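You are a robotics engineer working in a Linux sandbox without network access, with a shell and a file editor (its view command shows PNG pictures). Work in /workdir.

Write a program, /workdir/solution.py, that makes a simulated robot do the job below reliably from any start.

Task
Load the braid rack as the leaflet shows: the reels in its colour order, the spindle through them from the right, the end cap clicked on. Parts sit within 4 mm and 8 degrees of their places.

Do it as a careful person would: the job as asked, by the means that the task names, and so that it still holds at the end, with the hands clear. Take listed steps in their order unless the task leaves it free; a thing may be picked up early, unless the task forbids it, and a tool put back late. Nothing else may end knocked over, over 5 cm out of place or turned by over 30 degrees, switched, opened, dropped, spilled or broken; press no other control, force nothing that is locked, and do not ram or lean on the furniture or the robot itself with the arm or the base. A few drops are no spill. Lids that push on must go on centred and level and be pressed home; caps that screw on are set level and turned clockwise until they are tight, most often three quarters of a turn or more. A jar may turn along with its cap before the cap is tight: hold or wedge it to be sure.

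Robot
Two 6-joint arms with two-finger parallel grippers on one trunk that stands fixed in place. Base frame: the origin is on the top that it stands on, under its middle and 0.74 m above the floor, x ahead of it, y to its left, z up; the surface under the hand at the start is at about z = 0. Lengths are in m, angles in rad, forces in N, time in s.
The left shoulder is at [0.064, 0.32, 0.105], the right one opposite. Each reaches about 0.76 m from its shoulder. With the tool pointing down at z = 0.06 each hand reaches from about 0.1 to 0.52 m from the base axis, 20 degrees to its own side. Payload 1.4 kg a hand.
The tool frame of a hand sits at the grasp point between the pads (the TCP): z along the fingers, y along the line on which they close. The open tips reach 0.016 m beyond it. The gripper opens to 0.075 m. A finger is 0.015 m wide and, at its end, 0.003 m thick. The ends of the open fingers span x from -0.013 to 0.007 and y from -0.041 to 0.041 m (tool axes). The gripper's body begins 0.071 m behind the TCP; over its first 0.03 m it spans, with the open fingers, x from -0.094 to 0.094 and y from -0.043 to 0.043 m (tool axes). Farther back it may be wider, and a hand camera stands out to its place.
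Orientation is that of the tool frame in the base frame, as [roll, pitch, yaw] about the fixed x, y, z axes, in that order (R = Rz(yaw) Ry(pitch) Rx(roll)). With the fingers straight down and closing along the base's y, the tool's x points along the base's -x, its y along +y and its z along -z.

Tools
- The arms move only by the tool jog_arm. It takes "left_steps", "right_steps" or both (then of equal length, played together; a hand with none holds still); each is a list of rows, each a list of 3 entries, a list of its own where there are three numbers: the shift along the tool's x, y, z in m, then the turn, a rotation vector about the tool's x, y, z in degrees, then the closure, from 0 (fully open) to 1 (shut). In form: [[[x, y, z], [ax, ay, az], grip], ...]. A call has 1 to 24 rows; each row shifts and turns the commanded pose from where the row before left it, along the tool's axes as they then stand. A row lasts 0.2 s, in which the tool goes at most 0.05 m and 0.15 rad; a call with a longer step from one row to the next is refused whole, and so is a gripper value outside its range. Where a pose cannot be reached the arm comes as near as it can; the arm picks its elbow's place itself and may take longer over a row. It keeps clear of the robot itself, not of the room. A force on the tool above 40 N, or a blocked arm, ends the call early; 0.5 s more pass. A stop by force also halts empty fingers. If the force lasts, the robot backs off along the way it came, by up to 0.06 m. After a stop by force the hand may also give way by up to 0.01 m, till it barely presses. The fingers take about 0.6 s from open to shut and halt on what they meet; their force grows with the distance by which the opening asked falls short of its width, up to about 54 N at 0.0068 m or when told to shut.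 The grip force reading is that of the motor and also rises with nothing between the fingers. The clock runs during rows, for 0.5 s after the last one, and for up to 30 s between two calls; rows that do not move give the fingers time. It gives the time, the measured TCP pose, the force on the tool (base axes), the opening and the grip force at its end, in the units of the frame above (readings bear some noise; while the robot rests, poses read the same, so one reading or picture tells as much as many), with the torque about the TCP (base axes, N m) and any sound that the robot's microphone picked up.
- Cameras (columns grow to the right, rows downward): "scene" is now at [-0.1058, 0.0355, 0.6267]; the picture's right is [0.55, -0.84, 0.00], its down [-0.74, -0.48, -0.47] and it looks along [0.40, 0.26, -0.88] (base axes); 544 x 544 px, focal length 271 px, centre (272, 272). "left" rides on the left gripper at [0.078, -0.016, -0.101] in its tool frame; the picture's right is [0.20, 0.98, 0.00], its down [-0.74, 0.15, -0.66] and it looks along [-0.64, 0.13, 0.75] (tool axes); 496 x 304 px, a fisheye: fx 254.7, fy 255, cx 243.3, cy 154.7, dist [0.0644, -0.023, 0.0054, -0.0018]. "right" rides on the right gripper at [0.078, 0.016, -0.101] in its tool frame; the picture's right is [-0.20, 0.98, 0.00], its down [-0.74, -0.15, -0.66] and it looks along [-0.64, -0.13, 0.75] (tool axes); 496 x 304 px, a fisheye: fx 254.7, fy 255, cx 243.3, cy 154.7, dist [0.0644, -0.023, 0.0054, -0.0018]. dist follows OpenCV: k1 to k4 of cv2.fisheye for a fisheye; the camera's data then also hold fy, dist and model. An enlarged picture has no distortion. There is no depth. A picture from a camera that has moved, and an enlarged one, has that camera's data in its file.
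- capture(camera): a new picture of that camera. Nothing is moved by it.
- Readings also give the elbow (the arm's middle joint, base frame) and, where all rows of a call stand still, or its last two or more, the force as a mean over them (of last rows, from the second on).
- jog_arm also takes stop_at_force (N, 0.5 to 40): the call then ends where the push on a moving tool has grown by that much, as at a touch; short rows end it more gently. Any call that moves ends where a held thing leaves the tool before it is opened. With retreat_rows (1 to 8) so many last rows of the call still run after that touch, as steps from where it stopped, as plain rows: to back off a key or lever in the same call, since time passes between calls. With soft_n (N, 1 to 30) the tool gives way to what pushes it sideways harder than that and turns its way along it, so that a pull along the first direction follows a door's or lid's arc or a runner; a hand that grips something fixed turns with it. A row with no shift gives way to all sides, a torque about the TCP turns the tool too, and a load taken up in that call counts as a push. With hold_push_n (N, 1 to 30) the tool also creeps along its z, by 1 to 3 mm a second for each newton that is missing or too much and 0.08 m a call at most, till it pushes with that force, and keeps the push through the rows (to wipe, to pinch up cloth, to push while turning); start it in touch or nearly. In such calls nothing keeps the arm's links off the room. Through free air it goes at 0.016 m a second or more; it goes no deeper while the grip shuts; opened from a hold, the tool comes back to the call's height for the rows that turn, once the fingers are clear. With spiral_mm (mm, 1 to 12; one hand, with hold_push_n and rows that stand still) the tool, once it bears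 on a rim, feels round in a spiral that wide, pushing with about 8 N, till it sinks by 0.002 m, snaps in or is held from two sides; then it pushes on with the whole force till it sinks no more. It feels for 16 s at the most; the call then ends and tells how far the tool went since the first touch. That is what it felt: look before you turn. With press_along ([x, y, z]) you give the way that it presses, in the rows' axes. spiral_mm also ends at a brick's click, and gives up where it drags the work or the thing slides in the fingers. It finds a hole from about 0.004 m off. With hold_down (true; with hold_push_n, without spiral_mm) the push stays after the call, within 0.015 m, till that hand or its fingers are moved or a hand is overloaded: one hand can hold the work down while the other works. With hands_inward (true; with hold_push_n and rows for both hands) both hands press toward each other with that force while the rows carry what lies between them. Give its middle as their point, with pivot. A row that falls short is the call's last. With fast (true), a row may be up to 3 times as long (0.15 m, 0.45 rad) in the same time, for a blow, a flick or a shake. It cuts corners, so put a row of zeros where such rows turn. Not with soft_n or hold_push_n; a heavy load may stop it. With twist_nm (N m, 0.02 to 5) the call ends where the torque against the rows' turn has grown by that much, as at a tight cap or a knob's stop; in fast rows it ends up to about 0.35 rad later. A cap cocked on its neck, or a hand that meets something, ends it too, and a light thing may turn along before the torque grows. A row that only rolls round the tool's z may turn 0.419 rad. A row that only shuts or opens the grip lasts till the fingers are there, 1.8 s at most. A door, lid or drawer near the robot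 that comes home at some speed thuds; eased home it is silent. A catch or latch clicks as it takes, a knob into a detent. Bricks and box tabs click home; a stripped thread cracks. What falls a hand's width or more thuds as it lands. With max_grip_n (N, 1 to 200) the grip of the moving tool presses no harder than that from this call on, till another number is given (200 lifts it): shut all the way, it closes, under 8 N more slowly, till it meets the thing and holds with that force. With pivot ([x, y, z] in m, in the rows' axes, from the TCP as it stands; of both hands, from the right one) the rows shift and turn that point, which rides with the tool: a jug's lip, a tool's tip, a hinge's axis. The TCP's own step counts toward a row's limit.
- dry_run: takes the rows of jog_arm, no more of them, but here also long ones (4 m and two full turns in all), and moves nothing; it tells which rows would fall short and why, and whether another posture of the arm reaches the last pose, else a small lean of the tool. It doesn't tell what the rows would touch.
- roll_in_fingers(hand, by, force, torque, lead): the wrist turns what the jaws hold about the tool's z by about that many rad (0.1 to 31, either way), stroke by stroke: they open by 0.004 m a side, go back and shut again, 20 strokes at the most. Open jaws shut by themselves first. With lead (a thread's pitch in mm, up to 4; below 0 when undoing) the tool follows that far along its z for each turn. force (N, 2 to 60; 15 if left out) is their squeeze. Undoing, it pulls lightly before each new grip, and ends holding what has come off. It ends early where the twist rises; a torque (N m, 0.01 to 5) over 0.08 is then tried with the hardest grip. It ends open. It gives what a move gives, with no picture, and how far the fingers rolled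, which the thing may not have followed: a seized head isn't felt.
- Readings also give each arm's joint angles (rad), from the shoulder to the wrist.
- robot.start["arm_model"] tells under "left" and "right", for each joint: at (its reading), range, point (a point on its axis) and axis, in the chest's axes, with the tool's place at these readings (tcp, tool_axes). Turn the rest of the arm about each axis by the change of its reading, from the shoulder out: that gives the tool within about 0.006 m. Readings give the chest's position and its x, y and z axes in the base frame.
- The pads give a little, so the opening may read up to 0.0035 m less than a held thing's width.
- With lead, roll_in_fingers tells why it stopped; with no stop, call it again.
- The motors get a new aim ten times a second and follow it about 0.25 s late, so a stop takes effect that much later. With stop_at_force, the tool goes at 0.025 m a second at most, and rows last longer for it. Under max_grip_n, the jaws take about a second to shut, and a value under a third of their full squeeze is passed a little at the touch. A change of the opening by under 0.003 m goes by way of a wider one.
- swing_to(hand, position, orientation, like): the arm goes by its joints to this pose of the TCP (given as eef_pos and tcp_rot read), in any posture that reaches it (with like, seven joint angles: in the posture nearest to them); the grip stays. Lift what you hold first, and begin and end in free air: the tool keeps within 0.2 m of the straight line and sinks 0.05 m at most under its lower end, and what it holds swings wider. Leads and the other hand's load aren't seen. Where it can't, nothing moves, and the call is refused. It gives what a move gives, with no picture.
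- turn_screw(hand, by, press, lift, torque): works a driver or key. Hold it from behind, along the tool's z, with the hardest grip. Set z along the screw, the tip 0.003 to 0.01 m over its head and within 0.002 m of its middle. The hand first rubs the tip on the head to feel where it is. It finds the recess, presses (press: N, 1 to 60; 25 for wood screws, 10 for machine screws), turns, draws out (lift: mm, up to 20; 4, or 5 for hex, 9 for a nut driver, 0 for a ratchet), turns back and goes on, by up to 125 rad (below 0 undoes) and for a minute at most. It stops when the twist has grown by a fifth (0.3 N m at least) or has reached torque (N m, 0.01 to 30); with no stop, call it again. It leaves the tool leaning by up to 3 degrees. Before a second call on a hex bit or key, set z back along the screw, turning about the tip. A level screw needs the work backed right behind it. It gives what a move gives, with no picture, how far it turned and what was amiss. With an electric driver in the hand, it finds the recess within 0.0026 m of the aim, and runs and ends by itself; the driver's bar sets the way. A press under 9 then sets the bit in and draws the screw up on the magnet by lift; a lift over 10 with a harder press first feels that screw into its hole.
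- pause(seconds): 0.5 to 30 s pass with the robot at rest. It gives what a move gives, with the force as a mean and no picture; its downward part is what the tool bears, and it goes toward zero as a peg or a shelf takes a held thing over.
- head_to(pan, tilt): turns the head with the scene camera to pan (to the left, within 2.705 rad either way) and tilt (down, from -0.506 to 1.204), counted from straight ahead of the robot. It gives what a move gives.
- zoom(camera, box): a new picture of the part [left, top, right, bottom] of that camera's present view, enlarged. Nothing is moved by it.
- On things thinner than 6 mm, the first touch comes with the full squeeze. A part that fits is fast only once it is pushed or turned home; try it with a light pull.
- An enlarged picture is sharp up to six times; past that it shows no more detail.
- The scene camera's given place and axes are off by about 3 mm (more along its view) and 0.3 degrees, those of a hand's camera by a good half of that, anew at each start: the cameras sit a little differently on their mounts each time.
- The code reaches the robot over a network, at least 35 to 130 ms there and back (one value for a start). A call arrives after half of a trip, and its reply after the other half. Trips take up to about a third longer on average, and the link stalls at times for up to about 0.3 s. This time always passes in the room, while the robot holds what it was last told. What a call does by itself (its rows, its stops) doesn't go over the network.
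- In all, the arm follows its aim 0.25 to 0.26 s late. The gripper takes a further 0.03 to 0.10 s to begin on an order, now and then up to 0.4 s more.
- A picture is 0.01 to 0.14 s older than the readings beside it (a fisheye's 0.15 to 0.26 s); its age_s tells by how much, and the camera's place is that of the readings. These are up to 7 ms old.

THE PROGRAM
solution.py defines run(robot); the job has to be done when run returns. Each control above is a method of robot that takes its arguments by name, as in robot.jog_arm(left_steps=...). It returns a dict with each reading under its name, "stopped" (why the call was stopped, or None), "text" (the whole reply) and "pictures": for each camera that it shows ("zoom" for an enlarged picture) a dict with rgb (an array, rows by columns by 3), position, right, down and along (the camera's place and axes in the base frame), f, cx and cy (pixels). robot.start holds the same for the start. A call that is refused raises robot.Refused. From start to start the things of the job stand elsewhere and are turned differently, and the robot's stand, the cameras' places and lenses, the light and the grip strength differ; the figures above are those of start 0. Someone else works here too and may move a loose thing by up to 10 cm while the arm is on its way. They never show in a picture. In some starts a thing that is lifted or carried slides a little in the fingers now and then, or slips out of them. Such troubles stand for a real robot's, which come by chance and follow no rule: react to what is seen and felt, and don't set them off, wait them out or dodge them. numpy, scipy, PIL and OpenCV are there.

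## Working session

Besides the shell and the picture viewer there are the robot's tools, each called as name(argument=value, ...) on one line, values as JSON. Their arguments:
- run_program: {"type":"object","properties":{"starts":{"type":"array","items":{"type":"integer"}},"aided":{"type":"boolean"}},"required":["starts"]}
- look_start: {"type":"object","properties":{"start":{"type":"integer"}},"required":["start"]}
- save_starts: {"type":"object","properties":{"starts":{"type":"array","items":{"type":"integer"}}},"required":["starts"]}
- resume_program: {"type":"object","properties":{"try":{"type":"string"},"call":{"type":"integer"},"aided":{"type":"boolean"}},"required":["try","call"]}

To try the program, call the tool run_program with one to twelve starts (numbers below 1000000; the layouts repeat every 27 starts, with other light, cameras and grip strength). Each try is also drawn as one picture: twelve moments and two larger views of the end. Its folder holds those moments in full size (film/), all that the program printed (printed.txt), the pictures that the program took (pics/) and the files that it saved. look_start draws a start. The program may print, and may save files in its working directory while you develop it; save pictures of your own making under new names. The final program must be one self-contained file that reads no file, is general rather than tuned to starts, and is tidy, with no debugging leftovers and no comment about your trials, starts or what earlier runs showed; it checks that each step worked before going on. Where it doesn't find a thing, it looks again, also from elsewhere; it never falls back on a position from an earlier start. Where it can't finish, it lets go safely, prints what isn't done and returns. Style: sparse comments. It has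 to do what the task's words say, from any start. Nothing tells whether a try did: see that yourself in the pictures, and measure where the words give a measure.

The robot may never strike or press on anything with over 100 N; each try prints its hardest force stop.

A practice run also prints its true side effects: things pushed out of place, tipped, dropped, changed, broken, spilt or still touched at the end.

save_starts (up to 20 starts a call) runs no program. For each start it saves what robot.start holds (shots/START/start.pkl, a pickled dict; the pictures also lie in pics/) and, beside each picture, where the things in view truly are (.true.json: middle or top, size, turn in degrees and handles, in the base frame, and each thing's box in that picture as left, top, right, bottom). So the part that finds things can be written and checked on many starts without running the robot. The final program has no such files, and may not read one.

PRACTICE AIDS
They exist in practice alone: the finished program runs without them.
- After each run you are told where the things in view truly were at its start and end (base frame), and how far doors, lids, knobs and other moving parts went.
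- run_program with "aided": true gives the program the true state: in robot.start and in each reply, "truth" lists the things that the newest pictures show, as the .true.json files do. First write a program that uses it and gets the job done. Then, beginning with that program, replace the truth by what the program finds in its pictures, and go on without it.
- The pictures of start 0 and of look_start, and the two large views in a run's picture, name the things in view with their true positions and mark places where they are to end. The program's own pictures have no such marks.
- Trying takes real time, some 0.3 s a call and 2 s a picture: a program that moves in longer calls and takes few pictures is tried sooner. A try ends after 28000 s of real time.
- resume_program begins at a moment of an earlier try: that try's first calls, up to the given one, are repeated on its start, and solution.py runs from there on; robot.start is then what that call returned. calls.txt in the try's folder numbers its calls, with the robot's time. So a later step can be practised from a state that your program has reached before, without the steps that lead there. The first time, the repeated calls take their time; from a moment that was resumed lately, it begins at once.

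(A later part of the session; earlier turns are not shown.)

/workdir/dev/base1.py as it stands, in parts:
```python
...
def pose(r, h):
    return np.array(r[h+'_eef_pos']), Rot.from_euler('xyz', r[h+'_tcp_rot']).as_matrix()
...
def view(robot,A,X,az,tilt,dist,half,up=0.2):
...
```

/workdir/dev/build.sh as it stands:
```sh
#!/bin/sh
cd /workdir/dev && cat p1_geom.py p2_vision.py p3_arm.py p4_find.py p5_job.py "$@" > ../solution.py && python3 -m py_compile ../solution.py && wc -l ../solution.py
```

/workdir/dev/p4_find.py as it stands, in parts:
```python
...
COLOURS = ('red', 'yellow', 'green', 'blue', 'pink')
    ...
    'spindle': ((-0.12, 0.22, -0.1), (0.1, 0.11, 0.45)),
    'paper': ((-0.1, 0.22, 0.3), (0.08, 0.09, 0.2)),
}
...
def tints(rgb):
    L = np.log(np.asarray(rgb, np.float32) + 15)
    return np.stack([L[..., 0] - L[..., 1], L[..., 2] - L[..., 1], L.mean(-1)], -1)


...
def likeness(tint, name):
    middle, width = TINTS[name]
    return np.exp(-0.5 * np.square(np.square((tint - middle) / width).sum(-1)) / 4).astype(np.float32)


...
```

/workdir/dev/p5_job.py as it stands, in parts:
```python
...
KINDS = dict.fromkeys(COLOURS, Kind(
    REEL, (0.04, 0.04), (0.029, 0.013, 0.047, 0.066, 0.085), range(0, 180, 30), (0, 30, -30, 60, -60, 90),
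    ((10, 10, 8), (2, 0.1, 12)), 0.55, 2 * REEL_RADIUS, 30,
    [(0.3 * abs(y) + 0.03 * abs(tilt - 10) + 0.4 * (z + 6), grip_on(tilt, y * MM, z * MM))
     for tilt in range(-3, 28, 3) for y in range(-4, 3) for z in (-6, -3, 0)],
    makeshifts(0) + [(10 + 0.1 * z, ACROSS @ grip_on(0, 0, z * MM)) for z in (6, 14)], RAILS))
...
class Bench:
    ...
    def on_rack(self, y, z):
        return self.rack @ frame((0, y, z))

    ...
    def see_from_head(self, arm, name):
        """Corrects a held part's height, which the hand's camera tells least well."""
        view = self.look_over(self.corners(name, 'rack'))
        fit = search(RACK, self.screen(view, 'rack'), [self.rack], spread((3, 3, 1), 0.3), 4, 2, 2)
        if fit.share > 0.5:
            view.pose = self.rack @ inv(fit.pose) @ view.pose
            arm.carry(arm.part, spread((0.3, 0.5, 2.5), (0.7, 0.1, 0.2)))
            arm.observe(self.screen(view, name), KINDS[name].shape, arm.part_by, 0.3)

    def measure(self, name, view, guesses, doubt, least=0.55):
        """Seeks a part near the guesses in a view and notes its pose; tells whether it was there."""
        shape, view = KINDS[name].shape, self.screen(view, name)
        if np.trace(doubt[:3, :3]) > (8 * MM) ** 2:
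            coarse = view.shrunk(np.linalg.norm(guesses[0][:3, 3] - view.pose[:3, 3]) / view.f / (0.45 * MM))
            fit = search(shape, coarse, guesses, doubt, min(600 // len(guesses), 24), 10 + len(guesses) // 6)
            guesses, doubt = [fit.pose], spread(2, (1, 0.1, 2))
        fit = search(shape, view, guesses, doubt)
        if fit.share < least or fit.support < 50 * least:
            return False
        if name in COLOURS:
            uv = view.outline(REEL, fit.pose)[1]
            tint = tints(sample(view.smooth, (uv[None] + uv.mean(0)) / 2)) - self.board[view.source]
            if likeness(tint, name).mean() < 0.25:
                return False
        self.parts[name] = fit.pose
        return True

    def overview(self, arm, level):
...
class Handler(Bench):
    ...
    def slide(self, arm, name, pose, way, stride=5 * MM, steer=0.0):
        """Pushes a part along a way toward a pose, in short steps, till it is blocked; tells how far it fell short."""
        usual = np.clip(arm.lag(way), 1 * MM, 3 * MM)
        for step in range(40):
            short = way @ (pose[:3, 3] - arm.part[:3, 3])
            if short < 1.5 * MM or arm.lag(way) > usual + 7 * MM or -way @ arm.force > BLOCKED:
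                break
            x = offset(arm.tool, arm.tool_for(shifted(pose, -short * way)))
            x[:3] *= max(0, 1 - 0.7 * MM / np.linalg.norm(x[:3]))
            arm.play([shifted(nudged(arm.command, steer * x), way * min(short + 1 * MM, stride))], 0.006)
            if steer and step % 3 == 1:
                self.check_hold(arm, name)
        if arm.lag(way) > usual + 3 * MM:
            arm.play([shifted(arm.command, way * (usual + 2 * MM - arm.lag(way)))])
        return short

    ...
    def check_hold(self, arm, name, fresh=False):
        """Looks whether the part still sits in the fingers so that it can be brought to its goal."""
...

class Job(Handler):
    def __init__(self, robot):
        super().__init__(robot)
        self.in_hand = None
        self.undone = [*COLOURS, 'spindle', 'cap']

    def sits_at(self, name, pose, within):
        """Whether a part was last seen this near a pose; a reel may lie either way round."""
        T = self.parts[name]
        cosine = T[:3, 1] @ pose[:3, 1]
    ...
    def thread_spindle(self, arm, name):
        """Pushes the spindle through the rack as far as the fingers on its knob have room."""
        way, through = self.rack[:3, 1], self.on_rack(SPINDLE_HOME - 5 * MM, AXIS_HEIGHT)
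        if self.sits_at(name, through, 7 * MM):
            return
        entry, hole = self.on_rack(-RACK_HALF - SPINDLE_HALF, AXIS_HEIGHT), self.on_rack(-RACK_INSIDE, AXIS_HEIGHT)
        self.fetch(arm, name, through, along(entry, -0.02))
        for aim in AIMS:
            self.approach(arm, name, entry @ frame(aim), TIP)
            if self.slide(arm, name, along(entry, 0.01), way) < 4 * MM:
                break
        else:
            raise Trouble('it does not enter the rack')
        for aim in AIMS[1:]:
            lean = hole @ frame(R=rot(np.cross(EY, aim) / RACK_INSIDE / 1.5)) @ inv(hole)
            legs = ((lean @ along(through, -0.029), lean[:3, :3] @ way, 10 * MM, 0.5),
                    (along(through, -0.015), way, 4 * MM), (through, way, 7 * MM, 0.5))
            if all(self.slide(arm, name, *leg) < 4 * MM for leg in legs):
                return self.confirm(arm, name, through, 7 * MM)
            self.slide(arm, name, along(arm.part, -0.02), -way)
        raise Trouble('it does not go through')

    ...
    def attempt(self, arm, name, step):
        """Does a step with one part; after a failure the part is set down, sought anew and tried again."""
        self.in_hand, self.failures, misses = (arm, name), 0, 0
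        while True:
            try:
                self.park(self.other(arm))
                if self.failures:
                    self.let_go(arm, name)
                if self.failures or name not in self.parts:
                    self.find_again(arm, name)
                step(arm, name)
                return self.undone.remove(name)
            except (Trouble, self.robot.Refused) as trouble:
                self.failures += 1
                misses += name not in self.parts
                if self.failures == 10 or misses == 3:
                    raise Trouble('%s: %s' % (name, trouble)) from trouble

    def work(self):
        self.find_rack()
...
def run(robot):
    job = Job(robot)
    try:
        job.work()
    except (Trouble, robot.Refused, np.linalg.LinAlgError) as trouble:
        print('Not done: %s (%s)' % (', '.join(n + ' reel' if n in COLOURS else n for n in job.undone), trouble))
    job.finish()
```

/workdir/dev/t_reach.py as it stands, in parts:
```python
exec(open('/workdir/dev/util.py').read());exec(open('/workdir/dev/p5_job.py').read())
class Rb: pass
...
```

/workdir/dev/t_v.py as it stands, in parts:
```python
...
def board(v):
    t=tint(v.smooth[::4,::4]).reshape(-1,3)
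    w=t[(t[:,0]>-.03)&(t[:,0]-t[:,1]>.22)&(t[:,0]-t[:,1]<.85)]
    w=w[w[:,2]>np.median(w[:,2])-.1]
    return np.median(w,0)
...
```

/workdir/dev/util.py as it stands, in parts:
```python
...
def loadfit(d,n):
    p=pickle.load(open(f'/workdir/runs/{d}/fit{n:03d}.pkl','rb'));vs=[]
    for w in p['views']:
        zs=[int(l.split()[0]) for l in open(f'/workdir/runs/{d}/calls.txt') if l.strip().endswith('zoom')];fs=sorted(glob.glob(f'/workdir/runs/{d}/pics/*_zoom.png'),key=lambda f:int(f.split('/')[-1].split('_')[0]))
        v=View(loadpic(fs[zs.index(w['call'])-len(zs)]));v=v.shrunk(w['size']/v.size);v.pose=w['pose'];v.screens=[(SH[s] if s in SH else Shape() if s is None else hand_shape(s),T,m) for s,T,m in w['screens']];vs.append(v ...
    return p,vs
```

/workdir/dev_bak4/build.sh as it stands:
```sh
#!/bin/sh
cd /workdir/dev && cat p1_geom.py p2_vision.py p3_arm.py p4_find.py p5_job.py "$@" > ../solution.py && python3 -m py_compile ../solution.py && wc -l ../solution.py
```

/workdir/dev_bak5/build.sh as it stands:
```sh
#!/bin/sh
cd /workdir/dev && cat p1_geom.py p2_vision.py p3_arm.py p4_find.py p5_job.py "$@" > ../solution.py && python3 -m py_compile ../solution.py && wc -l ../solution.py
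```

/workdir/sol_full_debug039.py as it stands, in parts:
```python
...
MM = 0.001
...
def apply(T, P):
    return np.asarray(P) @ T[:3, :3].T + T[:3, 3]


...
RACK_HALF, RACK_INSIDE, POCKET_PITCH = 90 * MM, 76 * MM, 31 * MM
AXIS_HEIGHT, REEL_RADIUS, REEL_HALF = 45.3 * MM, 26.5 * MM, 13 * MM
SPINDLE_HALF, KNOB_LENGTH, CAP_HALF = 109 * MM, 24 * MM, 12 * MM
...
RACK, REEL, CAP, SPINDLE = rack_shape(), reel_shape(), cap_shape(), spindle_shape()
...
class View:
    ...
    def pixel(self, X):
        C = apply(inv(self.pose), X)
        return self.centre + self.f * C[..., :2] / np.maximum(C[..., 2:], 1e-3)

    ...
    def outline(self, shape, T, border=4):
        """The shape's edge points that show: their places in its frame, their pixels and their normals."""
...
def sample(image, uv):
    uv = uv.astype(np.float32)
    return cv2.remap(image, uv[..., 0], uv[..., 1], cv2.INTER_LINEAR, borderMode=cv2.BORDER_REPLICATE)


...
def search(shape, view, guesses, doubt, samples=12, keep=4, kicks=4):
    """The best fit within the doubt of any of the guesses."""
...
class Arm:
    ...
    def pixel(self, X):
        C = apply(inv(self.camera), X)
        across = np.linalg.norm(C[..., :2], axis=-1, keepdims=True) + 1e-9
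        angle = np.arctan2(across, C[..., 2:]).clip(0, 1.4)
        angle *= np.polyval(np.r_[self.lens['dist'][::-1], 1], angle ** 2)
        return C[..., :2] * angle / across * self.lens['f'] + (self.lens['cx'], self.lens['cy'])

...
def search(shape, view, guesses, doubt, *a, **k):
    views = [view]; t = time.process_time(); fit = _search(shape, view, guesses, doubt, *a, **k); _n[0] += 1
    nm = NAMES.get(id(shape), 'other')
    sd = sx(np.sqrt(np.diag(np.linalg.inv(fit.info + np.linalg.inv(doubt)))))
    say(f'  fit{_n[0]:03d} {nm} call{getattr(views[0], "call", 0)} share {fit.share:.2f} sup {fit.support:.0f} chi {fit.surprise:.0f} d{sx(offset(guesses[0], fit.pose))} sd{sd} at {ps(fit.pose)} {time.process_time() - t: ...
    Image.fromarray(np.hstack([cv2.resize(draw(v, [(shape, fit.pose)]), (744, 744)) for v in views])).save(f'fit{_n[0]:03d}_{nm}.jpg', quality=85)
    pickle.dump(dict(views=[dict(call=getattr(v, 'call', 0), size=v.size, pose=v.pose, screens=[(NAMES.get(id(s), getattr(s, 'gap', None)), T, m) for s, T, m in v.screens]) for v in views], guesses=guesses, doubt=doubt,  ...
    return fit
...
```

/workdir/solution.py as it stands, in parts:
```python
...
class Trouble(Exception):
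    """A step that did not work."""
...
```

```bash
cd /workdir; cat > dev/t_knob.py <<'P'
exec(open('/workdir/dev/util.py').read()); exec(open('/workdir/dev/p4_find.py').read())
import re
G={}
for d in sorted(glob.glob('/workdir/runs/03[024679]_start*')):
    d=d.split('/')[-1]
    try: board=pickle.load(open(f'/workdir/runs/{d}/ck_red.pkl','rb'))['job']['board']
    except Exception: continue
    zs=None
    for l in open(f'/workdir/runs/{d}/log.txt'):
        m=re.match(r'  fit(\d+) spindle call\d+ share ([\d.]+) sup (\d+).* at \[ *([-\d.]+).* measure<(\w+)',l)
        if not m: continue
        try: p,(v,)=loadfit(d,int(m.group(1)))
        except Exception as e: continue
        if p['a']: continue
        cam='scene' if v.pose[2,3]>0.5 else 'right'
        uv=v.pixel(apply(p['pose'],[(x*MM,(-97+y)*MM,0) for x in (-4,0,4) for y in (-4,0,4)]))
        t=(tints(sample(v.smooth,uv[None]))-board[cam])[0].mean(0)
        good=float(m.group(2))>0.5 and float(m.group(4))<380
        if good: G.setdefault((cam,m.group(5)),[]).append(np.r_[t,float(m.group(2))])
        else: print(d,m.groups(),t)
for k,a in G.items(): a=np.array(a); print(k,len(a),a.mean(0),a.min(0),a.max(0))
P
python3 dev/t_knob.py
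```

```text
032_start101 ('199', '0.30', '49', '145.', 'find_again') [ 0.11 -0.08 -0.21]
032_start101 ('204', '0.47', '78', '188.3', 'pick') [ 0.21 -0.13 -0.78]
034_start105 ('166', '0.29', '49', '155.9', 'find_again') [ 0.05 -0.04 -0.07]
034_start105 ('170', '0.42', '70', '232.7', 'pick') [ 0.18 -0.17 -0.37]
034_start105 ('171', '0.40', '65', '229.1', 'pick') [ 0.19 -0.09 -0.72]
034_start109 ('214', '0.30', '50', '139.2', 'find_again') [-0.01  0.05 -0.05]
034_start109 ('218', '0.43', '73', '192.8', 'pick') [ 0.17 -0.1  -0.41]
034_start109 ('219', '0.43', '70', '187.6', 'pick') [ 0.15 -0.02 -0.69]
036_start106 ('250', '0.28', '48', '280.6', 'seek') [-0.03  0.09 -0.17]
036_start106 ('254', '0.50', '83', '258.8', 'pick') [ 0.16 -0.09 -0.63]
036_start107 ('161', '0.36', '21', '257.7', 'find_again') [ 0.15 -0.07 -0.65]
036_start107 ('163', '0.53', '63', '430.9', 'seek') [-0.19  0.24 -0.85]
036_start107 ('168', '0.40', '66', '251.1', 'pick') [ 0.15 -0.11 -0.69]
036_start110 ('007', '0.47', '81', '423.2', 'seek') [-0.07  0.2   0.22]
036_start110 ('136', '0.40', '23', '258.8', 'find_again') [ 0.15 -0.09 -0.54]
036_start110 ('141', '0.42', '70', '260.2', 'pick') [ 0.17 -0.11 -0.72]
039_start206 ('007', '0.67', '67', '424.', 'seek') [-0.22  0.25 -1.03]
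039_start206 ('131', '0.22', '36', '431.9', 'pick') [-0.22  0.29 -0.9 ]
039_start206 ('133', '0.25', '36', '434.9', 'find_again') [-0.23  0.28 -0.95]
039_start206 ('135', '0.46', '75', '432.9', 'seek') [-0.07  0.15 -0.07]
039_start206 ('137', '0.51', '82', '423.2', 'seek') [-0.09  0.18  0.19]
('scene', 'seek') 41 [ 0.11 -0.12 -0.06  0.68] [ 0.08 -0.14 -0.16  0.57] [ 0.14 -0.09  0.01  0.73]
('right', 'pick') 80 [ 0.15 -0.11 -0.51  0.74] [ 0.11 -0.18 -1.01  0.54] [ 0.2   0.03 -0.16  0.82]
('right', 'confirm') 36 [ 0.16 -0.15 -0.39  0.69] [ 0.12 -0.19 -0.67  0.62] [ 0.2  -0.11 -0.2   0.73]
('right', 'find_again') 3 [ 0.17 -0.12 -0.43  0.66] [ 0.16 -0.13 -0.46  0.53] [ 0.18 -0.1  -0.4   0.73]
('right', 'seek') 1 [ 0.17 -0.16 -0.25  0.61] [ 0.17 -0.16 -0.25  0.61] [ 0.17 -0.16 -0.25  0.61]
```

```bash
cd /workdir; python3 - <<'P'
def edit(f,*pairs):
    s=open(f).read()
    for a,b in pairs:
        assert s.count(a)==1,a
        s=s.replace(a,b)
    open(f,'w').write(s)
edit('dev/p4_find.py',("    'paper': (","    'knob': ((0.15, -0.11, -0.4), (0.12, 0.14, 0.6)),\n    'paper': ("))
edit('dev/p5_job.py',('''        if fit.share < least or fit.support < 50 * least:
            return False
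        if name in COLOURS:
            uv = view.outline(REEL, fit.pose)[1]
            tint = tints(sample(view.smooth, (uv[None] + uv.mean(0)) / 2)) - self.board[view.source]
            if likeness(tint, name).mean() < 0.25:
                return False
        self.parts[name] = fit.pose
        return True
''','''        if fit.share < least or fit.support < 50 * least or self.off_colour(name, view, fit.pose):
            return False
        self.parts[name] = fit.pose
        return True

    def off_colour(self, name, view, pose):
        """Whether a view fails to show a reel's braid, or the spindle's knob, in its colour."""
        P, uv, _ = view.outline(KINDS[name].shape, pose)
        if name == 'spindle':
            name, uv = 'knob', uv[P[:, 1] < KNOB_LENGTH - SPINDLE_HALF]
        elif name not in COLOURS:
            return False
        if len(uv) < 5:
            return True
        tint = tints(sample(view.smooth, (uv[None] + uv.mean(0)) / 2)) - self.board[view.source]
        return likeness(tint, name).mean() < 0.25
'''))
s=open('dev/t_knob.py').read()
s=s.replace("        good=","        P,uv,_=v.outline(SPINDLE,p['pose']); uv=uv[P[:,1]<KNOB_LENGTH-SPINDLE_HALF]; t=np.r_[len(uv),likeness(tints(sample(v.smooth,(uv[None]+uv.mean(0))/2))-board[cam],'knob').mean() if len(uv) else 0]\n        good=")
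open('dev/t_knob.py','w').write(s)
P
python3 dev/t_knob.py
```

```text
032_start101 ('199', '0.30', '49', '145.', 'find_again') [79.    0.42]
032_start101 ('204', '0.47', '78', '188.3', 'pick') [80.    0.92]
034_start105 ('166', '0.29', '49', '155.9', 'find_again') [81.    0.49]
034_start105 ('170', '0.42', '70', '232.7', 'pick') [77.    0.96]
034_start105 ('171', '0.40', '65', '229.1', 'pick') [80.    0.92]
034_start109 ('214', '0.30', '50', '139.2', 'find_again') [80.    0.24]
034_start109 ('218', '0.43', '73', '192.8', 'pick') [80.    0.98]
034_start109 ('219', '0.43', '70', '187.6', 'pick') [80.    0.86]
036_start106 ('250', '0.28', '48', '280.6', 'seek') [66.    0.18]
036_start106 ('254', '0.50', '83', '258.8', 'pick') [78.   0.9]
036_start107 ('161', '0.36', '21', '257.7', 'find_again') [47.    0.49]
036_start107 ('163', '0.53', '63', '430.9', 'seek') [18.  0.]
036_start107 ('168', '0.40', '66', '251.1', 'pick') [80.    0.95]
036_start110 ('007', '0.47', '81', '423.2', 'seek') [64.  0.]
036_start110 ('136', '0.40', '23', '258.8', 'find_again') [46.    0.49]
036_start110 ('141', '0.42', '70', '260.2', 'pick') [80.    0.96]
039_start206 ('007', '0.67', '67', '424.', 'seek') [0 0]
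039_start206 ('131', '0.22', '36', '431.9', 'pick') [78.  0.]
039_start206 ('133', '0.25', '36', '434.9', 'find_again') [52.  0.]
039_start206 ('135', '0.46', '75', '432.9', 'seek') [62.  0.]
039_start206 ('137', '0.51', '82', '423.2', 'seek') [62.  0.]
('scene', 'seek') 41 [60.8   0.97  0.68] [58.    0.93  0.57] [62.    0.99  0.73]
('right', 'pick') 80 [80.06  0.96  0.74] [76.    0.59  0.54] [81.    0.99  0.82]
('right', 'confirm') 36 [79.94  0.97  0.69] [76.    0.91  0.62] [81.    1.    0.73]
('right', 'find_again') 3 [76.33  0.96  0.66] [75.    0.94  0.53] [78.    0.97  0.73]
('right', 'seek') 1 [61.    0.99  0.61] [61.    0.99  0.61] [61.    0.99  0.61]
```

```bash
cd /workdir; awk '/checkpoint spindle/{p=1} /checkpoint cap/{p=0} p' runs/039_start202/log.txt | grep -E 'fit[0-9]+ spindle|HOLD|nudge|slide<' | sed -E 's/ t[0-9.]+ ([lr]) / \1 /; s/\]\[[^]]*\] F/] F/; s/ gap.*//; s/  +/ /g; s/ chi [0-9]+//; s/ [0-9.]+s observe<see_(h|f).*/ \1/; s/ call[0-9]+//; s/ spindle//; s/<[a-z_<]*//' | sed -n 4,48p | cut -c1-150
```

```text
 fit129 share 0.70 sup 75 d[-0.3 0.7 0.8 0.3 0. -0.1] sd[0.1 0.4 0.2 0.1 0.2 0.1] at [260.1 31. 112.9] ax[-0.8 -0.2] h
 HOLD 0.2deg [-0.1 -0.3 1. ] cost 0.0 0.0
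 fit131 share 0.67 sup 72 d[ 0. 0.2 -0.1 0. 0. 0. ] sd[0.1 0.4 0.2 0.1 0.2 0.1] at [259.3 35.1 56. ] ax[-0.1 -0.1] h
 HOLD 0.2deg [-0.2 -0.4 1.1] cost 0.0 0.0
257 r slide tcp[257.5 -62.7 60.6] lag[0.9 4.6 1.3] F[-0.8 -0.9 -1.1]
258 r slide tcp[257.6 -58. 60.8] lag[1.4 4.2 1.1] F[-0.3 -0.4 -0.4]
 fit133 share 0.70 sup 75 d[ 0.1 -0. -0.1 -0.1 -0. -0. ] sd[0.1 0.4 0.2 0.1 0.2 0.1] at [255. 47.8 57.5] ax[1.5 0.3] h
 HOLD 0.2deg [-0.2 -0.4 1.1] cost 0.0 0.0
 fit135 share 0.71 sup 76 d[ 0. 0. -0.1 -0.1 0. -0. ] sd[0.1 0.4 0.2 0.1 0.2 0.1] at [255.5 47.1 57.8] ax[1.3 0.3] h
 HOLD 0.2deg [-0.2 -0.4 1.1] cost 0.0 0.0
 fit138 share 0.76 sup 82 d[ 0.2 0.1 0.4 0.1 0. -0.1] sd[0.7 0.5 1.1 0.5 0.3 0.3] at [255.6 47.3 58.5] ax[1.2 0.5] f
262 r nudge tcp[259.4 -56.4 59.4] lag[2.1 2.4 1.6] F[-1.3 -1. -1.7]
263 r nudge tcp[261.6 -56.1 59.9] lag[1. 2.1 1.1] F[-1.8 -1.6 -1.1]
 fit139 share 0.72 sup 77 d[-0.2 -0. -0.3 -0.1 0. 0.1] sd[0.1 0.4 0.2 0.1 0.2 0.1] at [260.6 49.7 56.7] ax[0.6 0.4] h
 HOLD 0.1deg [-0.1 -0.3 1. ] cost 0.0 0.0
 fit142 share 0.57 sup 59 d[ 0.3 0.7 5.1 0.4 -0. 0.1] sd[0.6 0.4 1.1 0.5 0.3 0.3] at [259.5 50.7 61.7] ax[0.9 0.7] f
266 r nudge tcp[261. -55.1 57.3] lag[1.6 1.5 0.6] F[-0.6 -0.7 -0.4]
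267 r nudge tcp[260.5 -55. 55. ] lag[1.7 1.7 1.2] F[-1.2 -1.3 -1.3]
 fit143 share 0.43 sup 46 d[-1. 0.1 -2.1 -0.8 0. 0.1] sd[0.1 0.9 0.4 0.2 0.2 0.1] at [258.6 51. 53.7] ax[ 0.7 -0.6] h
 fit144 share 0.53 sup 56 d[-0.8 2. -2.6 -1.9 0. -0.3] sd[0.1 1.1 0.3 0.1 0.2 0.1] at [258.7 52.9 53.2] ax[ 0.3 -1.7] h
 HOLD 1.6deg [ 1.1 -2.3 -4. ] cost 0.0 0.0
 fit147 share 0.82 sup 84 d[ 0.1 -0.8 0.3 0.8 0. -0.2] sd[0.6 0.4 1. 0.4 0.3 0.3] at [258.9 52.1 53.6] ax[ 0.1 -0.9] f
270 r nudge tcp[262.3 -54.6 57. ] lag[-0. 1.2 2.1] F[-0.1 0.5 -1.7]
271 r nudge tcp[261.6 -54. 58.6] lag[-0.2 0.5 1.5] F[ 1.5 1.3 -0.4]
272 r slide tcp[259.5 -51.4 58.3] lag[1.5 3.7 2. ] F[-0.8 -4.1 0.2]
273 r slide tcp[258.4 -51.2 56.4] lag[2.8 8.4 3.9] F[-0.8 -6. -0.6]
274 r slide tcp[259.6 -53.5 56. ] lag[1. 4.6 4. ] F[ 1.4 0.6 -1.2]
 fit148 share 0.51 sup 59 d[ 0.2 -0.3 1.7 0.9 -0. -0.1] sd[0.1 0.8 0.3 0.2 0.2 0.1] at [258.3 34.5 59.5] ax[-0.1 0.9] h
 fit149 share 0.71 sup 75 d[ 0.5 -2. 0.5 2.8 -0. 0.5] sd[0.1 0.4 0.2 0.1 0.2 0.1] at [258.6 32.9 58.3] ax[0.5 2.8] h
 HOLD 1.9deg [-0.1 -0.3 1.2] cost 0.0 0.0
279 r slide tcp[259.8 -59.6 60.1] lag[0.4 0.3 0.5] F[-1.2 -0.8 -0.6]
 fit151 share 0.71 sup 76 d[ 0. -0. 0. 0. -0. 0.] sd[0.1 0.4 0.2 0.1 0.2 0.1] at [256.2 45.9 61.1] ax[2.1 2.8] h
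 HOLD 1.9deg [-0.1 -0.3 1.2] cost 0.0 0.0
 fit154 share 0.79 sup 85 d[ 0.2 -0.4 1.4 0.1 -0. -0. ] sd[0.7 0.5 1.1 0.5 0.3 0.3] at [259.1 44.3 62.3] ax[1.6 2.8] f
282 r nudge tcp[263.2 -60.8 54.4] lag[-0. -0.1 0.6] F[-0.7 -0.4 -0.8]
283 r nudge tcp[262.9 -61.2 53.1] lag[0.7 0.1 0.8] F[-0.4 -1.2 -0.6]
 fit155 share 0.71 sup 76 d[-0.2 -0. -1.2 -0.1 0. 0.1] sd[0.1 0.4 0.2 0.1 0.2 0.1] at [260.5 44.3 52.3] ax[1.4 1.8] h
 HOLD 1.9deg [-0.1 -0.2 0.9] cost 0.0 0.0
 fit158 share 0.77 sup 83 d[ 0. 0.1 0.1 0. -0. -0. ] sd[0.6 0.4 1. 0.4 0.3 0.3] at [259.7 44.5 52.3] ax[1.5 1.8] f
286 r nudge tcp[263.4 -61.1 53.1] lag[0.2 0.6 1.2] F[-1.3 -1.5 -1.8]
287 r nudge tcp[263.9 -60.5 53.7] lag[ 0.3 -0.3 1.2] F[-1.4 -0.5 -2.2]
 fit159 share 0.70 sup 75 d[ 0. 0.1 -0.1 0.1 0. 0. ] sd[0.1 0.4 0.3 0.1 0.2 0.1] at [261.6 45.1 53.2] ax[1.3 2. ] h
 HOLD 2.0deg [-0.1 -0.3 1.1] cost 0.0 0.0
 fit162 share 0.79 sup 85 d[ 0.1 -0.4 0.5 -0.1 -0. -0. ] sd[0.6 0.4 1. 0.4 0.3 0.3] at [261.3 44.7 53.5] ax[1.4 1.9] f
290 r slide tcp[263.3 -57.2 52.9] lag[0.7 1.3 1.9] F[-2.1 -1.6 -1.4]
```

```bash
cd /workdir; awk '/checkpoint spindle/{p=1} /checkpoint cap/{p=0} p' runs/039_start207/log.txt | grep -E 'fit[0-9]+ |nudge|slide<' | sed -E 's/ t[0-9.]+ ([lr]) / \1 /; s/\]\[[^]]*\] F/] F/; s/ gap.*//; s/  +/ /g; s/ chi [0-9]+//; s/ [0-9.]+s observe<see_(h|f).*/ \1/; s/ call[0-9]+//; s/ sd\[[^]]*\]//; s/<[a-z_<]*//; s/ [0-9.]+s [a-z_]*$//' | sed -n 10,62p | cut -c1-130
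```

```text
 fit132 rack share 0.76 sup 76 d[-3.3 2.5 1.5 0.2 -0.2 0.4] at [255.2 252.5 22. ] ax[0.5 0.2]
 fit133 rack share 0.82 sup 337 d[-0. 0. -0.2 0. 0. -0. ] at [258.6 250.1 20.4] ax[0.2 0. ]
 fit134 spindle share 0.79 sup 89 d[0.1 0.6 1.3 0.2 0. 0. ] at [256.1 43.8 68.1] ax[1.2 0.8] f
256 r nudge tcp[259.4 -62.6 66.1] lag[4.1 2.4 2. ] F[-1.8 -1.2 -0.8]
257 r nudge tcp[262. -61.3 65.9] lag[2.8 1.1 1.7] F[-2. -0.9 -1.3]
 fit135 spindle share 0.69 sup 74 d[ 0.1 -0.2 -1.6 -0.4 0. -0.1] at [260.9 45.3 64.2] ax[0.7 0.1] h
 fit136 rack share 0.72 sup 78 d[ 0.8 -0.2 -0.3 -0. 0. -0. ] at [259.4 249.9 20.2] ax[ 0.1 -0. ]
 fit137 rack share 0.81 sup 335 d[ 0.1 0.1 -0.2 0. -0. 0. ] at [258.7 250.1 20.4] ax[0.2 0. ]
 fit138 spindle share 0.82 sup 89 d[-0. 0.1 0.6 0.1 0. 0. ] at [260.3 45.5 65.1] ax[0.8 0.2] f
260 r slide tcp[262.7 -57.2 66.8] lag[2.1 1.9 1. ] F[-1.7 -1.4 -1.6]
261 r slide tcp[262.5 -53.7 65.4] lag[2.2 3.5 2.4] F[-1.9 -3.7 -0.7]
262 r slide tcp[262.7 -51.9 64.5] lag[2.7 7.3 3.5] F[-1.5 -3.8 -0.3]
263 r slide tcp[261.6 -51.4 63.5] lag[ 3.7 11.9 4.4] F[-0.9 -5.1 -0.9]
264 r slide tcp[263.4 -54.1 65.4] lag[1.5 5. 2.3] F[ 0.5 0.8 -0.8]
 fit139 spindle share 0.56 sup 64 d[ 0.2 -0.6 2.3 1.5 0. -0.2] at [258.8 34.3 68.8] ax[0.1 1.5] h
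 fit140 spindle share 0.74 sup 78 d[-0.6 -0.2 4.5 3. 0. 0.4] at [257.9 34.7 71. ] ax[0.6 3. ] h
 fit141 rack share 0.76 sup 76 d[ 0.2 -0. -0.2 -0.1 0. -0.1] at [258.8 250. 20.4] ax[ 0.1 -0.1]
270 r slide tcp[258.4 -58.3 69.3] lag[ 0.1 -0.9 0.8] F[-1.4 -1.7 -2.3]
 fit142 spindle share 0.73 sup 77 d[-0.1 -0.1 0.1 -0. -0. 0. ] at [255.1 47.9 72.8] ax[1.9 3.1] h
 fit143 rack share 0.75 sup 85 d[-1.9 1.4 1.4 0.1 -0.1 0.3] at [256.7 251.4 22. ] ax[0.5 0.1]
 fit144 rack share 0.80 sup 330 d[ 0. 0.9 -0.1 -0. -0. 0. ] at [258.6 250.9 20.5] ax[ 0.2 -0. ]
 fit145 spindle share 0.78 sup 85 d[ 0. 0.4 0.2 0.1 0. -0. ] at [256.2 47.1 72.1] ax[1.6 3.1] f
273 r nudge tcp[260.2 -59.2 63. ] lag[ 1.4 -0.6 0.1] F[-0.7 -0.8 -0.7]
274 r nudge tcp[261.3 -61. 61.1] lag[1.9 1.2 0.5] F[-0.6 -0.6 -0.9]
 fit146 spindle share 0.73 sup 78 d[ 0. 0. -0.4 -0.1 -0. -0. ] at [259.8 45.5 62. ] ax[1. 1.7] h
 fit147 rack share 0.74 sup 80 d[ 1.4 -0. 0.6 0.1 -0. -0.1] at [260. 250. 21.2] ax[0.1 0.1]
 fit148 rack share 0.81 sup 330 d[ 0. 0.9 -0. 0. -0. 0. ] at [258.6 250.9 20.6] ax[0.2 0. ]
 fit149 spindle share 0.79 sup 86 d[ 0. -0.1 0.2 0.1 0. -0. ] at [258.8 45.5 61.8] ax[1.1 1.7] f
277 r nudge tcp[261.6 -60.1 61.1] lag[1.9 0.4 0.7] F[-1.1 -0.7 -1.3]
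 fit150 spindle share 0.72 sup 77 d[ 0. 0.1 -0.3 -0.1 -0. -0. ] at [260. 46.3 61.8] ax[1. 1.6] h
 fit151 rack share 0.72 sup 72 d[ 0.1 -0. -0.3 -0. 0. -0. ] at [258.7 250. 20.3] ax[ 0.2 -0. ]
 fit152 rack share 0.81 sup 331 d[ 0. 0.9 -0. -0. 0. 0. ] at [258.6 250.9 20.6] ax[ 0.2 -0. ]
 fit153 spindle share 0.76 sup 82 d[-0.1 0.3 -0.1 0.1 0. 0. ] at [259.8 46.7 61.9] ax[1. 1.7] f
280 r nudge tcp[261.8 -59.5 61.5] lag[ 2. -0.2 0.9] F[-1.3 -0.6 -1.3]
281 r slide tcp[263.3 -55.9 61.4] lag[1. 0.9 1.1] F[-1.5 -0.9 -1.1]
282 r slide tcp[261.1 -52.6 60.6] lag[3.2 2.7 1.9] F[-2.2 -2.1 -1.5]
283 r slide tcp[260.7 -52.3 60. ] lag[3.6 7.5 2.5] F[-0.9 -4.6 -0.9]
284 r slide tcp[259.3 -51.8 59. ] lag[ 5. 12. 3.5] F[-0.3 -6.1 -0.2]
285 r slide tcp[262.7 -54.7 59.4] lag[1.5 5. 2.9] F[1.2 1. 0.5]
 fit154 spindle share 0.67 sup 73 d[ 0.4 -0.2 3.2 1.8 0. -0.2] at [258.7 35.2 67.5] ax[-0.1 2. ] h
 fit155 rack share 0.78 sup 73 d[ 1. 0. 0.4 0.1 0. -0.2] at [259.6 250. 21. ] ax[-0. 0.1]
289 r slide tcp[258.9 -61.9 67.2] lag[1.3 1. 0.1] F[-0.2 -1.2 -1.5]
290 r slide tcp[259.6 -59.1 66.9] lag[0.6 0.8 0.4] F[-0.8 -1.6 -1.5]
 fit156 spindle share 0.71 sup 77 d[-0.2 0. 0.6 0.3 0. 0.1] at [258.1 47.2 65.5] ax[1. 0.7] h
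 fit157 rack share 0.76 sup 61 d[-3. 0.8 0.2 -0. 0. 0.3] at [255.6 250.8 20.7] ax[ 0.5 -0. ]
 fit158 spindle share 0.72 sup 77 d[-0.2 0.1 0.6 0.4 0. 0.1] at [259.7 46.5 66. ] ax[0.8 1.1] h
 fit159 rack share 0.76 sup 65 d[ 0.2 0.1 0.3 -0. -0.1 0. ] at [258.8 250.1 20.9] ax[ 0.2 -0. ]
 fit160 rack share 0.80 sup 331 d[-0. 0.9 -0. -0. -0. 0. ] at [258.5 250.9 20.6] ax[ 0.2 -0. ]
 fit161 spindle share 0.77 sup 78 d[ 0. 0.1 0.1 0.1 0. -0. ] at [259.6 46.5 66. ] ax[0.7 1.1] f
294 r nudge tcp[259.5 -58.9 64.5] lag[ 2. -0.1 0.3] F[-1.5 -1.2 -2. ]
295 r nudge tcp[259.6 -59.8 63.7] lag[2. 0.8 0.8] F[-0.4 -0.8 -1.2]
 fit162 spindle share 0.72 sup 78 d[-0.1 0. 0.1 0.1 0. 0.1] at [259.1 46.6 61.8] ax[0.5 0.5] h
 fit163 rack share 0.76 sup 63 d[ 0.8 -0.3 -0.4 -0.1 0. -0. ] at [259.4 249.7 20.2] ax[ 0.1 -0.1]
```

```bash
cd /workdir; python3 - <<'P'
def edit(f,*pairs):
    s=open(f).read()
    for a,b in pairs:
        assert s.count(a)==1,a
        s=s.replace(a,b)
    open(f,'w').write(s)
edit('dev/p5_job.py',('''                self.check_hold(arm, name)
                self.see_from_head(arm, name)
''','''                self.check_hold(arm, name)
                if name == 'cap':
                    self.see_from_head(arm, name)
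'''),
('''        entry, hole = self.on_rack(-RACK_HALF - SPINDLE_HALF, AXIS_HEIGHT), self.on_rack(-RACK_INSIDE, AXIS_HEIGHT)
''','''        entry, hole = (self.on_rack(-y, AXIS_HEIGHT + 0.5 * MM) for y in (RACK_HALF + SPINDLE_HALF, RACK_INSIDE))
'''),
('"""Corrects a held part\'s height, which','"""Corrects a small held part\'s height, which'))
P
python3 - <<'P'
import glob,re,numpy as np
for d in sorted(glob.glob('/workdir/runs/03[79]_start*')):
    best={}
    for l in open(d+'/log.txt'):
        m=re.match(r'  HOLD (\w+) ([\d.]+)deg \[([^]]*)\] cost ([\d.]+) ([\d.]+)',l)
        if m:
            v=np.array(m.group(3).split(),float); a=float(m.group(2))
            if a>3 or np.abs(v).max()>3.5: best[m.group(1)]=(a,v.tolist(),m.group(4),m.group(5))
    if best: print(d[-12:],best)
P
```

```text
037_start103 {'spindle': (3.2, [-0.2, -0.3, -0.2], '0.0', '0.0')}
037_start108 {'yellow': (4.1, [-0.0, -1.0, 10.3], '0.0', '1.6'), 'green': (3.2, [-0.1, -0.8, 0.6], '0.0', '0.5')}
s/037_start8 {'green': (5.9, [-0.3, 2.1, 1.7], '2.2', '0.0')}
039_start202 {'spindle': (4.2, [-0.0, 0.1, 1.1], '0.7', '0.0')}
039_start207 {'spindle': (7.4, [-0.2, -1.0, -1.2], '1.4', '0.0')}
039_start208 {'yellow': (3.1, [-0.2, 1.5, 1.3], '0.0', '0.0')}
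039_start209 {'pink': (0.9, [-0.1, -0.7, 4.8], '2.1', '1.4')}
039_start212 {'yellow': (5.4, [-0.0, -1.1, 1.2], '0.0', '0.8')}
```

```bash
cd /workdir; python3 - <<'P'
def edit(f,*pairs):
    s=open(f).read()
    for a,b in pairs:
        assert s.count(a)==1,a
        s=s.replace(a,b)
    open(f,'w').write(s)
edit('dev/p5_job.py',('''                    raise Trouble('%s: %s' % (name, trouble)) from trouble
''','''                    raise Trouble('%s: %s' % (name, trouble)) from trouble
                print('Starting over with %s: %s' % (label(name), trouble))
'''),
("''.join(x)" if 0 else "', '.join(n + ' reel' if n in COLOURS else n for n in job.undone)","', '.join(map(label, job.undone))"),
('''class Job(Handler):
''','''def label(name):
    return 'the %s reel' % name if name in COLOURS else 'the ' + name


class Job(Handler):
    """The steps of the job, each checked, and tried again where it fails."""

'''),
("raise Trouble('%s: %s' % (name, trouble))","raise Trouble('%s: %s' % (label(name), trouble))"))
P
dev/build.sh; awk 'length>120' solution.py; grep -n '#' solution.py | grep -v -- '-----'; tail -75 solution.py
```

```text
1448 ../solution.py
186:# Parts have their axis along y; the rack's origin is under its middle, the others' at their middles.
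277:# What the parts are laid out on, in their frames.
453:    # Errors of the joints' zeros, of their play, of the camera's mount, of the arm's foot and of the held part.
700:# Log of red to green, of blue to green and of brightness, each against the work board's wood: middle and width.
831:# patch: what it shows from above; heights, yaws, tilts: how it may lie, the usual first; doubt: of such a guess;
832:# least: the share of its edges that must show where it is expected; width, force, grips, makeshifts: how it is held;
833:# rest: what it is laid out on.
                self.slide(self.right, 'spindle', along(spindle, 1 * MM), way)
                self.parts['spindle'] = spindle
                self.approach(arm, name, touch @ frame(aim), MOUTH)
                self.slide(arm, name, along(home, 2 * MM), -way)
                self.right.take(arm.reply)
                if self.span() < SPINDLE_HALF + 5 * MM and not arm.clicked:
                    self.squeeze()
                if arm.clicked or self.slide(arm, name, along(touch, 0.008), way) > 4 * MM:
                    break
            self.right.play([shifted(self.right.command, -0.015 * way)], 0.01)
        if not arm.clicked:
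            raise Trouble('it was not heard to click on')
        self.confirm(arm, name, home, 5 * MM)

    def find_again(self, arm, name):
        """Looks for a part where it was last, then all over the board."""
        last = self.parts.pop(name, None)
        if last is not None:
            points = apply(last, KINDS[name].shape.corners())
            if self.measure(name, arm.look(points, 25), [last], spread(8, (6, 0.1, 6))):
                return
        if not self.survey(arm, [name], self.failures > 0, self.failures % 3 < 2):
            raise Trouble('it was not found')

    def attempt(self, arm, name, step):
        """Does a step with one part; after a failure the part is set down, sought anew and tried again."""
        self.in_hand, self.failures, misses = (arm, name), 0, 0
        while True:
            try:
                self.park(self.other(arm))
                if self.failures:
                    self.let_go(arm, name)
                if self.failures or name not in self.parts:
                    self.find_again(arm, name)
                step(arm, name)
                return self.undone.remove(name)
            except (Trouble, self.robot.Refused) as trouble:
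                self.failures += 1
                misses += name not in self.parts
                if self.failures == 10 or misses == 3:
                    raise Trouble('%s: %s' % (label(name), trouble)) from trouble
                print('Starting over with %s: %s' % (label(name), trouble))

    def work(self):
        self.find_rack()
        self.read_leaflet()
        self.calibrate(self.right)
        self.survey(self.right, ['spindle'])
        self.park(self.right)
        self.calibrate(self.left)
        self.survey(self.left, [*COLOURS, 'cap'])
        self.rests = {n: axis_frame(T[:3, 3], T[:3, 1]) for n, T in self.parts.items() if n != 'rack'}
        for colour in self.order:
            self.attempt(self.left, colour, self.load_reel)
        self.attempt(self.right, 'spindle', self.thread_spindle)
        self.attempt(self.left, 'cap', self.fit_cap)

    def finish(self):
        """Leaves both hands empty and clear, whatever became of the job."""
        if self.in_hand is None:
            return
        arm, name = self.in_hand
        for step, *args in ((self.park, self.other(arm)), (self.let_go, arm, name), (self.release, arm, name),
                            (self.park, arm)):
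            with contextlib.suppress(Trouble, self.robot.Refused):
                step(*args)


def run(robot):
    job = Job(robot)
    try:
        job.work()
    except (Trouble, robot.Refused, np.linalg.LinAlgError) as trouble:
        print('Not done: %s (%s)' % (', '.join(map(label, job.undone)), trouble))
    job.finish()
```

```bash
cd /workdir; cat > dev/t_rev.py <<'P'
exec(open('/workdir/dev/util.py').read()); exec(open('/workdir/dev/p4_find.py').read())
import re
for d in sorted(glob.glob('/workdir/runs/03[79]_start*')):
    d=d.split('/')[-1]
    J=pickle.load(open(f'/workdir/runs/{d}/ck_spindle.pkl','rb'))['job']; parts=J['parts']
    n=int(re.search(r'fit(\d+) rack .*see_from_head',open(f'/workdir/runs/{d}/log.txt').read()).group(1))
    p,(v,)=loadfit(d,n); out=[]; wrong=[]
    for c in COLOURS:
        v.screens=[(RACK,parts['rack'],.5*MM)]+[(REEL,parts[o],.5*MM) for o in COLOURS if o!=c]
        P,uv,_=v.outline(REEL,parts[c]); t=tints(sample(v.smooth,(uv[None]+uv.mean(0))/2))-J['board']['scene']
        out.append(likeness(t,c).mean()); wrong.append(max(likeness(t,o).mean() for o in COLOURS if o!=c))
    print(d,np.array(out),np.array(wrong))
P
python3 dev/t_rev.py
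```

```text
037_start101 [0.96 0.92 0.96 0.94 0.99] [0.01 0.   0.   0.   0.  ]
037_start102 [0.98 0.97 0.98 0.97 0.98] [0. 0. 0. 0. 0.]
037_start103 [0.98 0.93 0.97 0.97 0.97] [0. 0. 0. 0. 0.]
037_start108 [0.97 0.93 0.96 0.96 0.97] [0.01 0.   0.   0.   0.  ]
037_start12 [0.98 0.95 0.97 0.96 0.93] [0. 0. 0. 0. 0.]
037_start13 [0.97 0.96 0.99 0.98 0.99] [0. 0. 0. 0. 0.]
037_start17 [0.99 0.96 0.97 0.96 0.97] [0. 0. 0. 0. 0.]
037_start18 [0.97 0.94 0.95 0.96 0.95] [0.01 0.   0.   0.   0.  ]
037_start200 [0.99 0.92 0.95 0.95 0.94] [0. 0. 0. 0. 0.]
037_start201 [0.97 0.88 0.94 0.93 0.9 ] [0. 0. 0. 0. 0.]
037_start5 [0.99 0.95 0.97 0.96 0.97] [0. 0. 0. 0. 0.]
037_start8 [0.99 0.94 0.97 0.97 0.95] [0. 0. 0. 0. 0.]
039_start200 [0.98 0.92 0.96 0.96 0.93] [0. 0. 0. 0. 0.]
039_start202 [0.98 0.95 0.96 0.97 0.98] [0. 0. 0. 0. 0.]
039_start203 [0.98 0.94 0.95 0.95 0.95] [0. 0. 0. 0. 0.]
039_start204 [0.98 0.95 0.95 0.93 0.95] [0. 0. 0. 0. 0.]
039_start205 [0.96 0.9  0.95 0.95 0.94] [0.01 0.   0.   0.   0.  ]
039_start206 [0.94 0.94 0.98 0.97 0.96] [0. 0. 0. 0. 0.]
039_start207 [0.99 0.95 0.98 0.97 0.98] [0. 0. 0. 0. 0.]
039_start208 [0.97 0.91 0.94 0.94 0.95] [0. 0. 0. 0. 0.]
039_start209 [0.96 0.93 0.97 0.98 0.99] [0.01 0.   0.   0.   0.  ]
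039_start210 [0.97 0.93 0.95 0.95 0.97] [0. 0. 0. 0. 0.]
039_start211 [0.98 0.96 0.96 0.95 0.98] [0. 0. 0. 0. 0.]
039_start212 [0.97 0.91 0.93 0.94 0.9 ] [0. 0. 0. 0. 0.]
```

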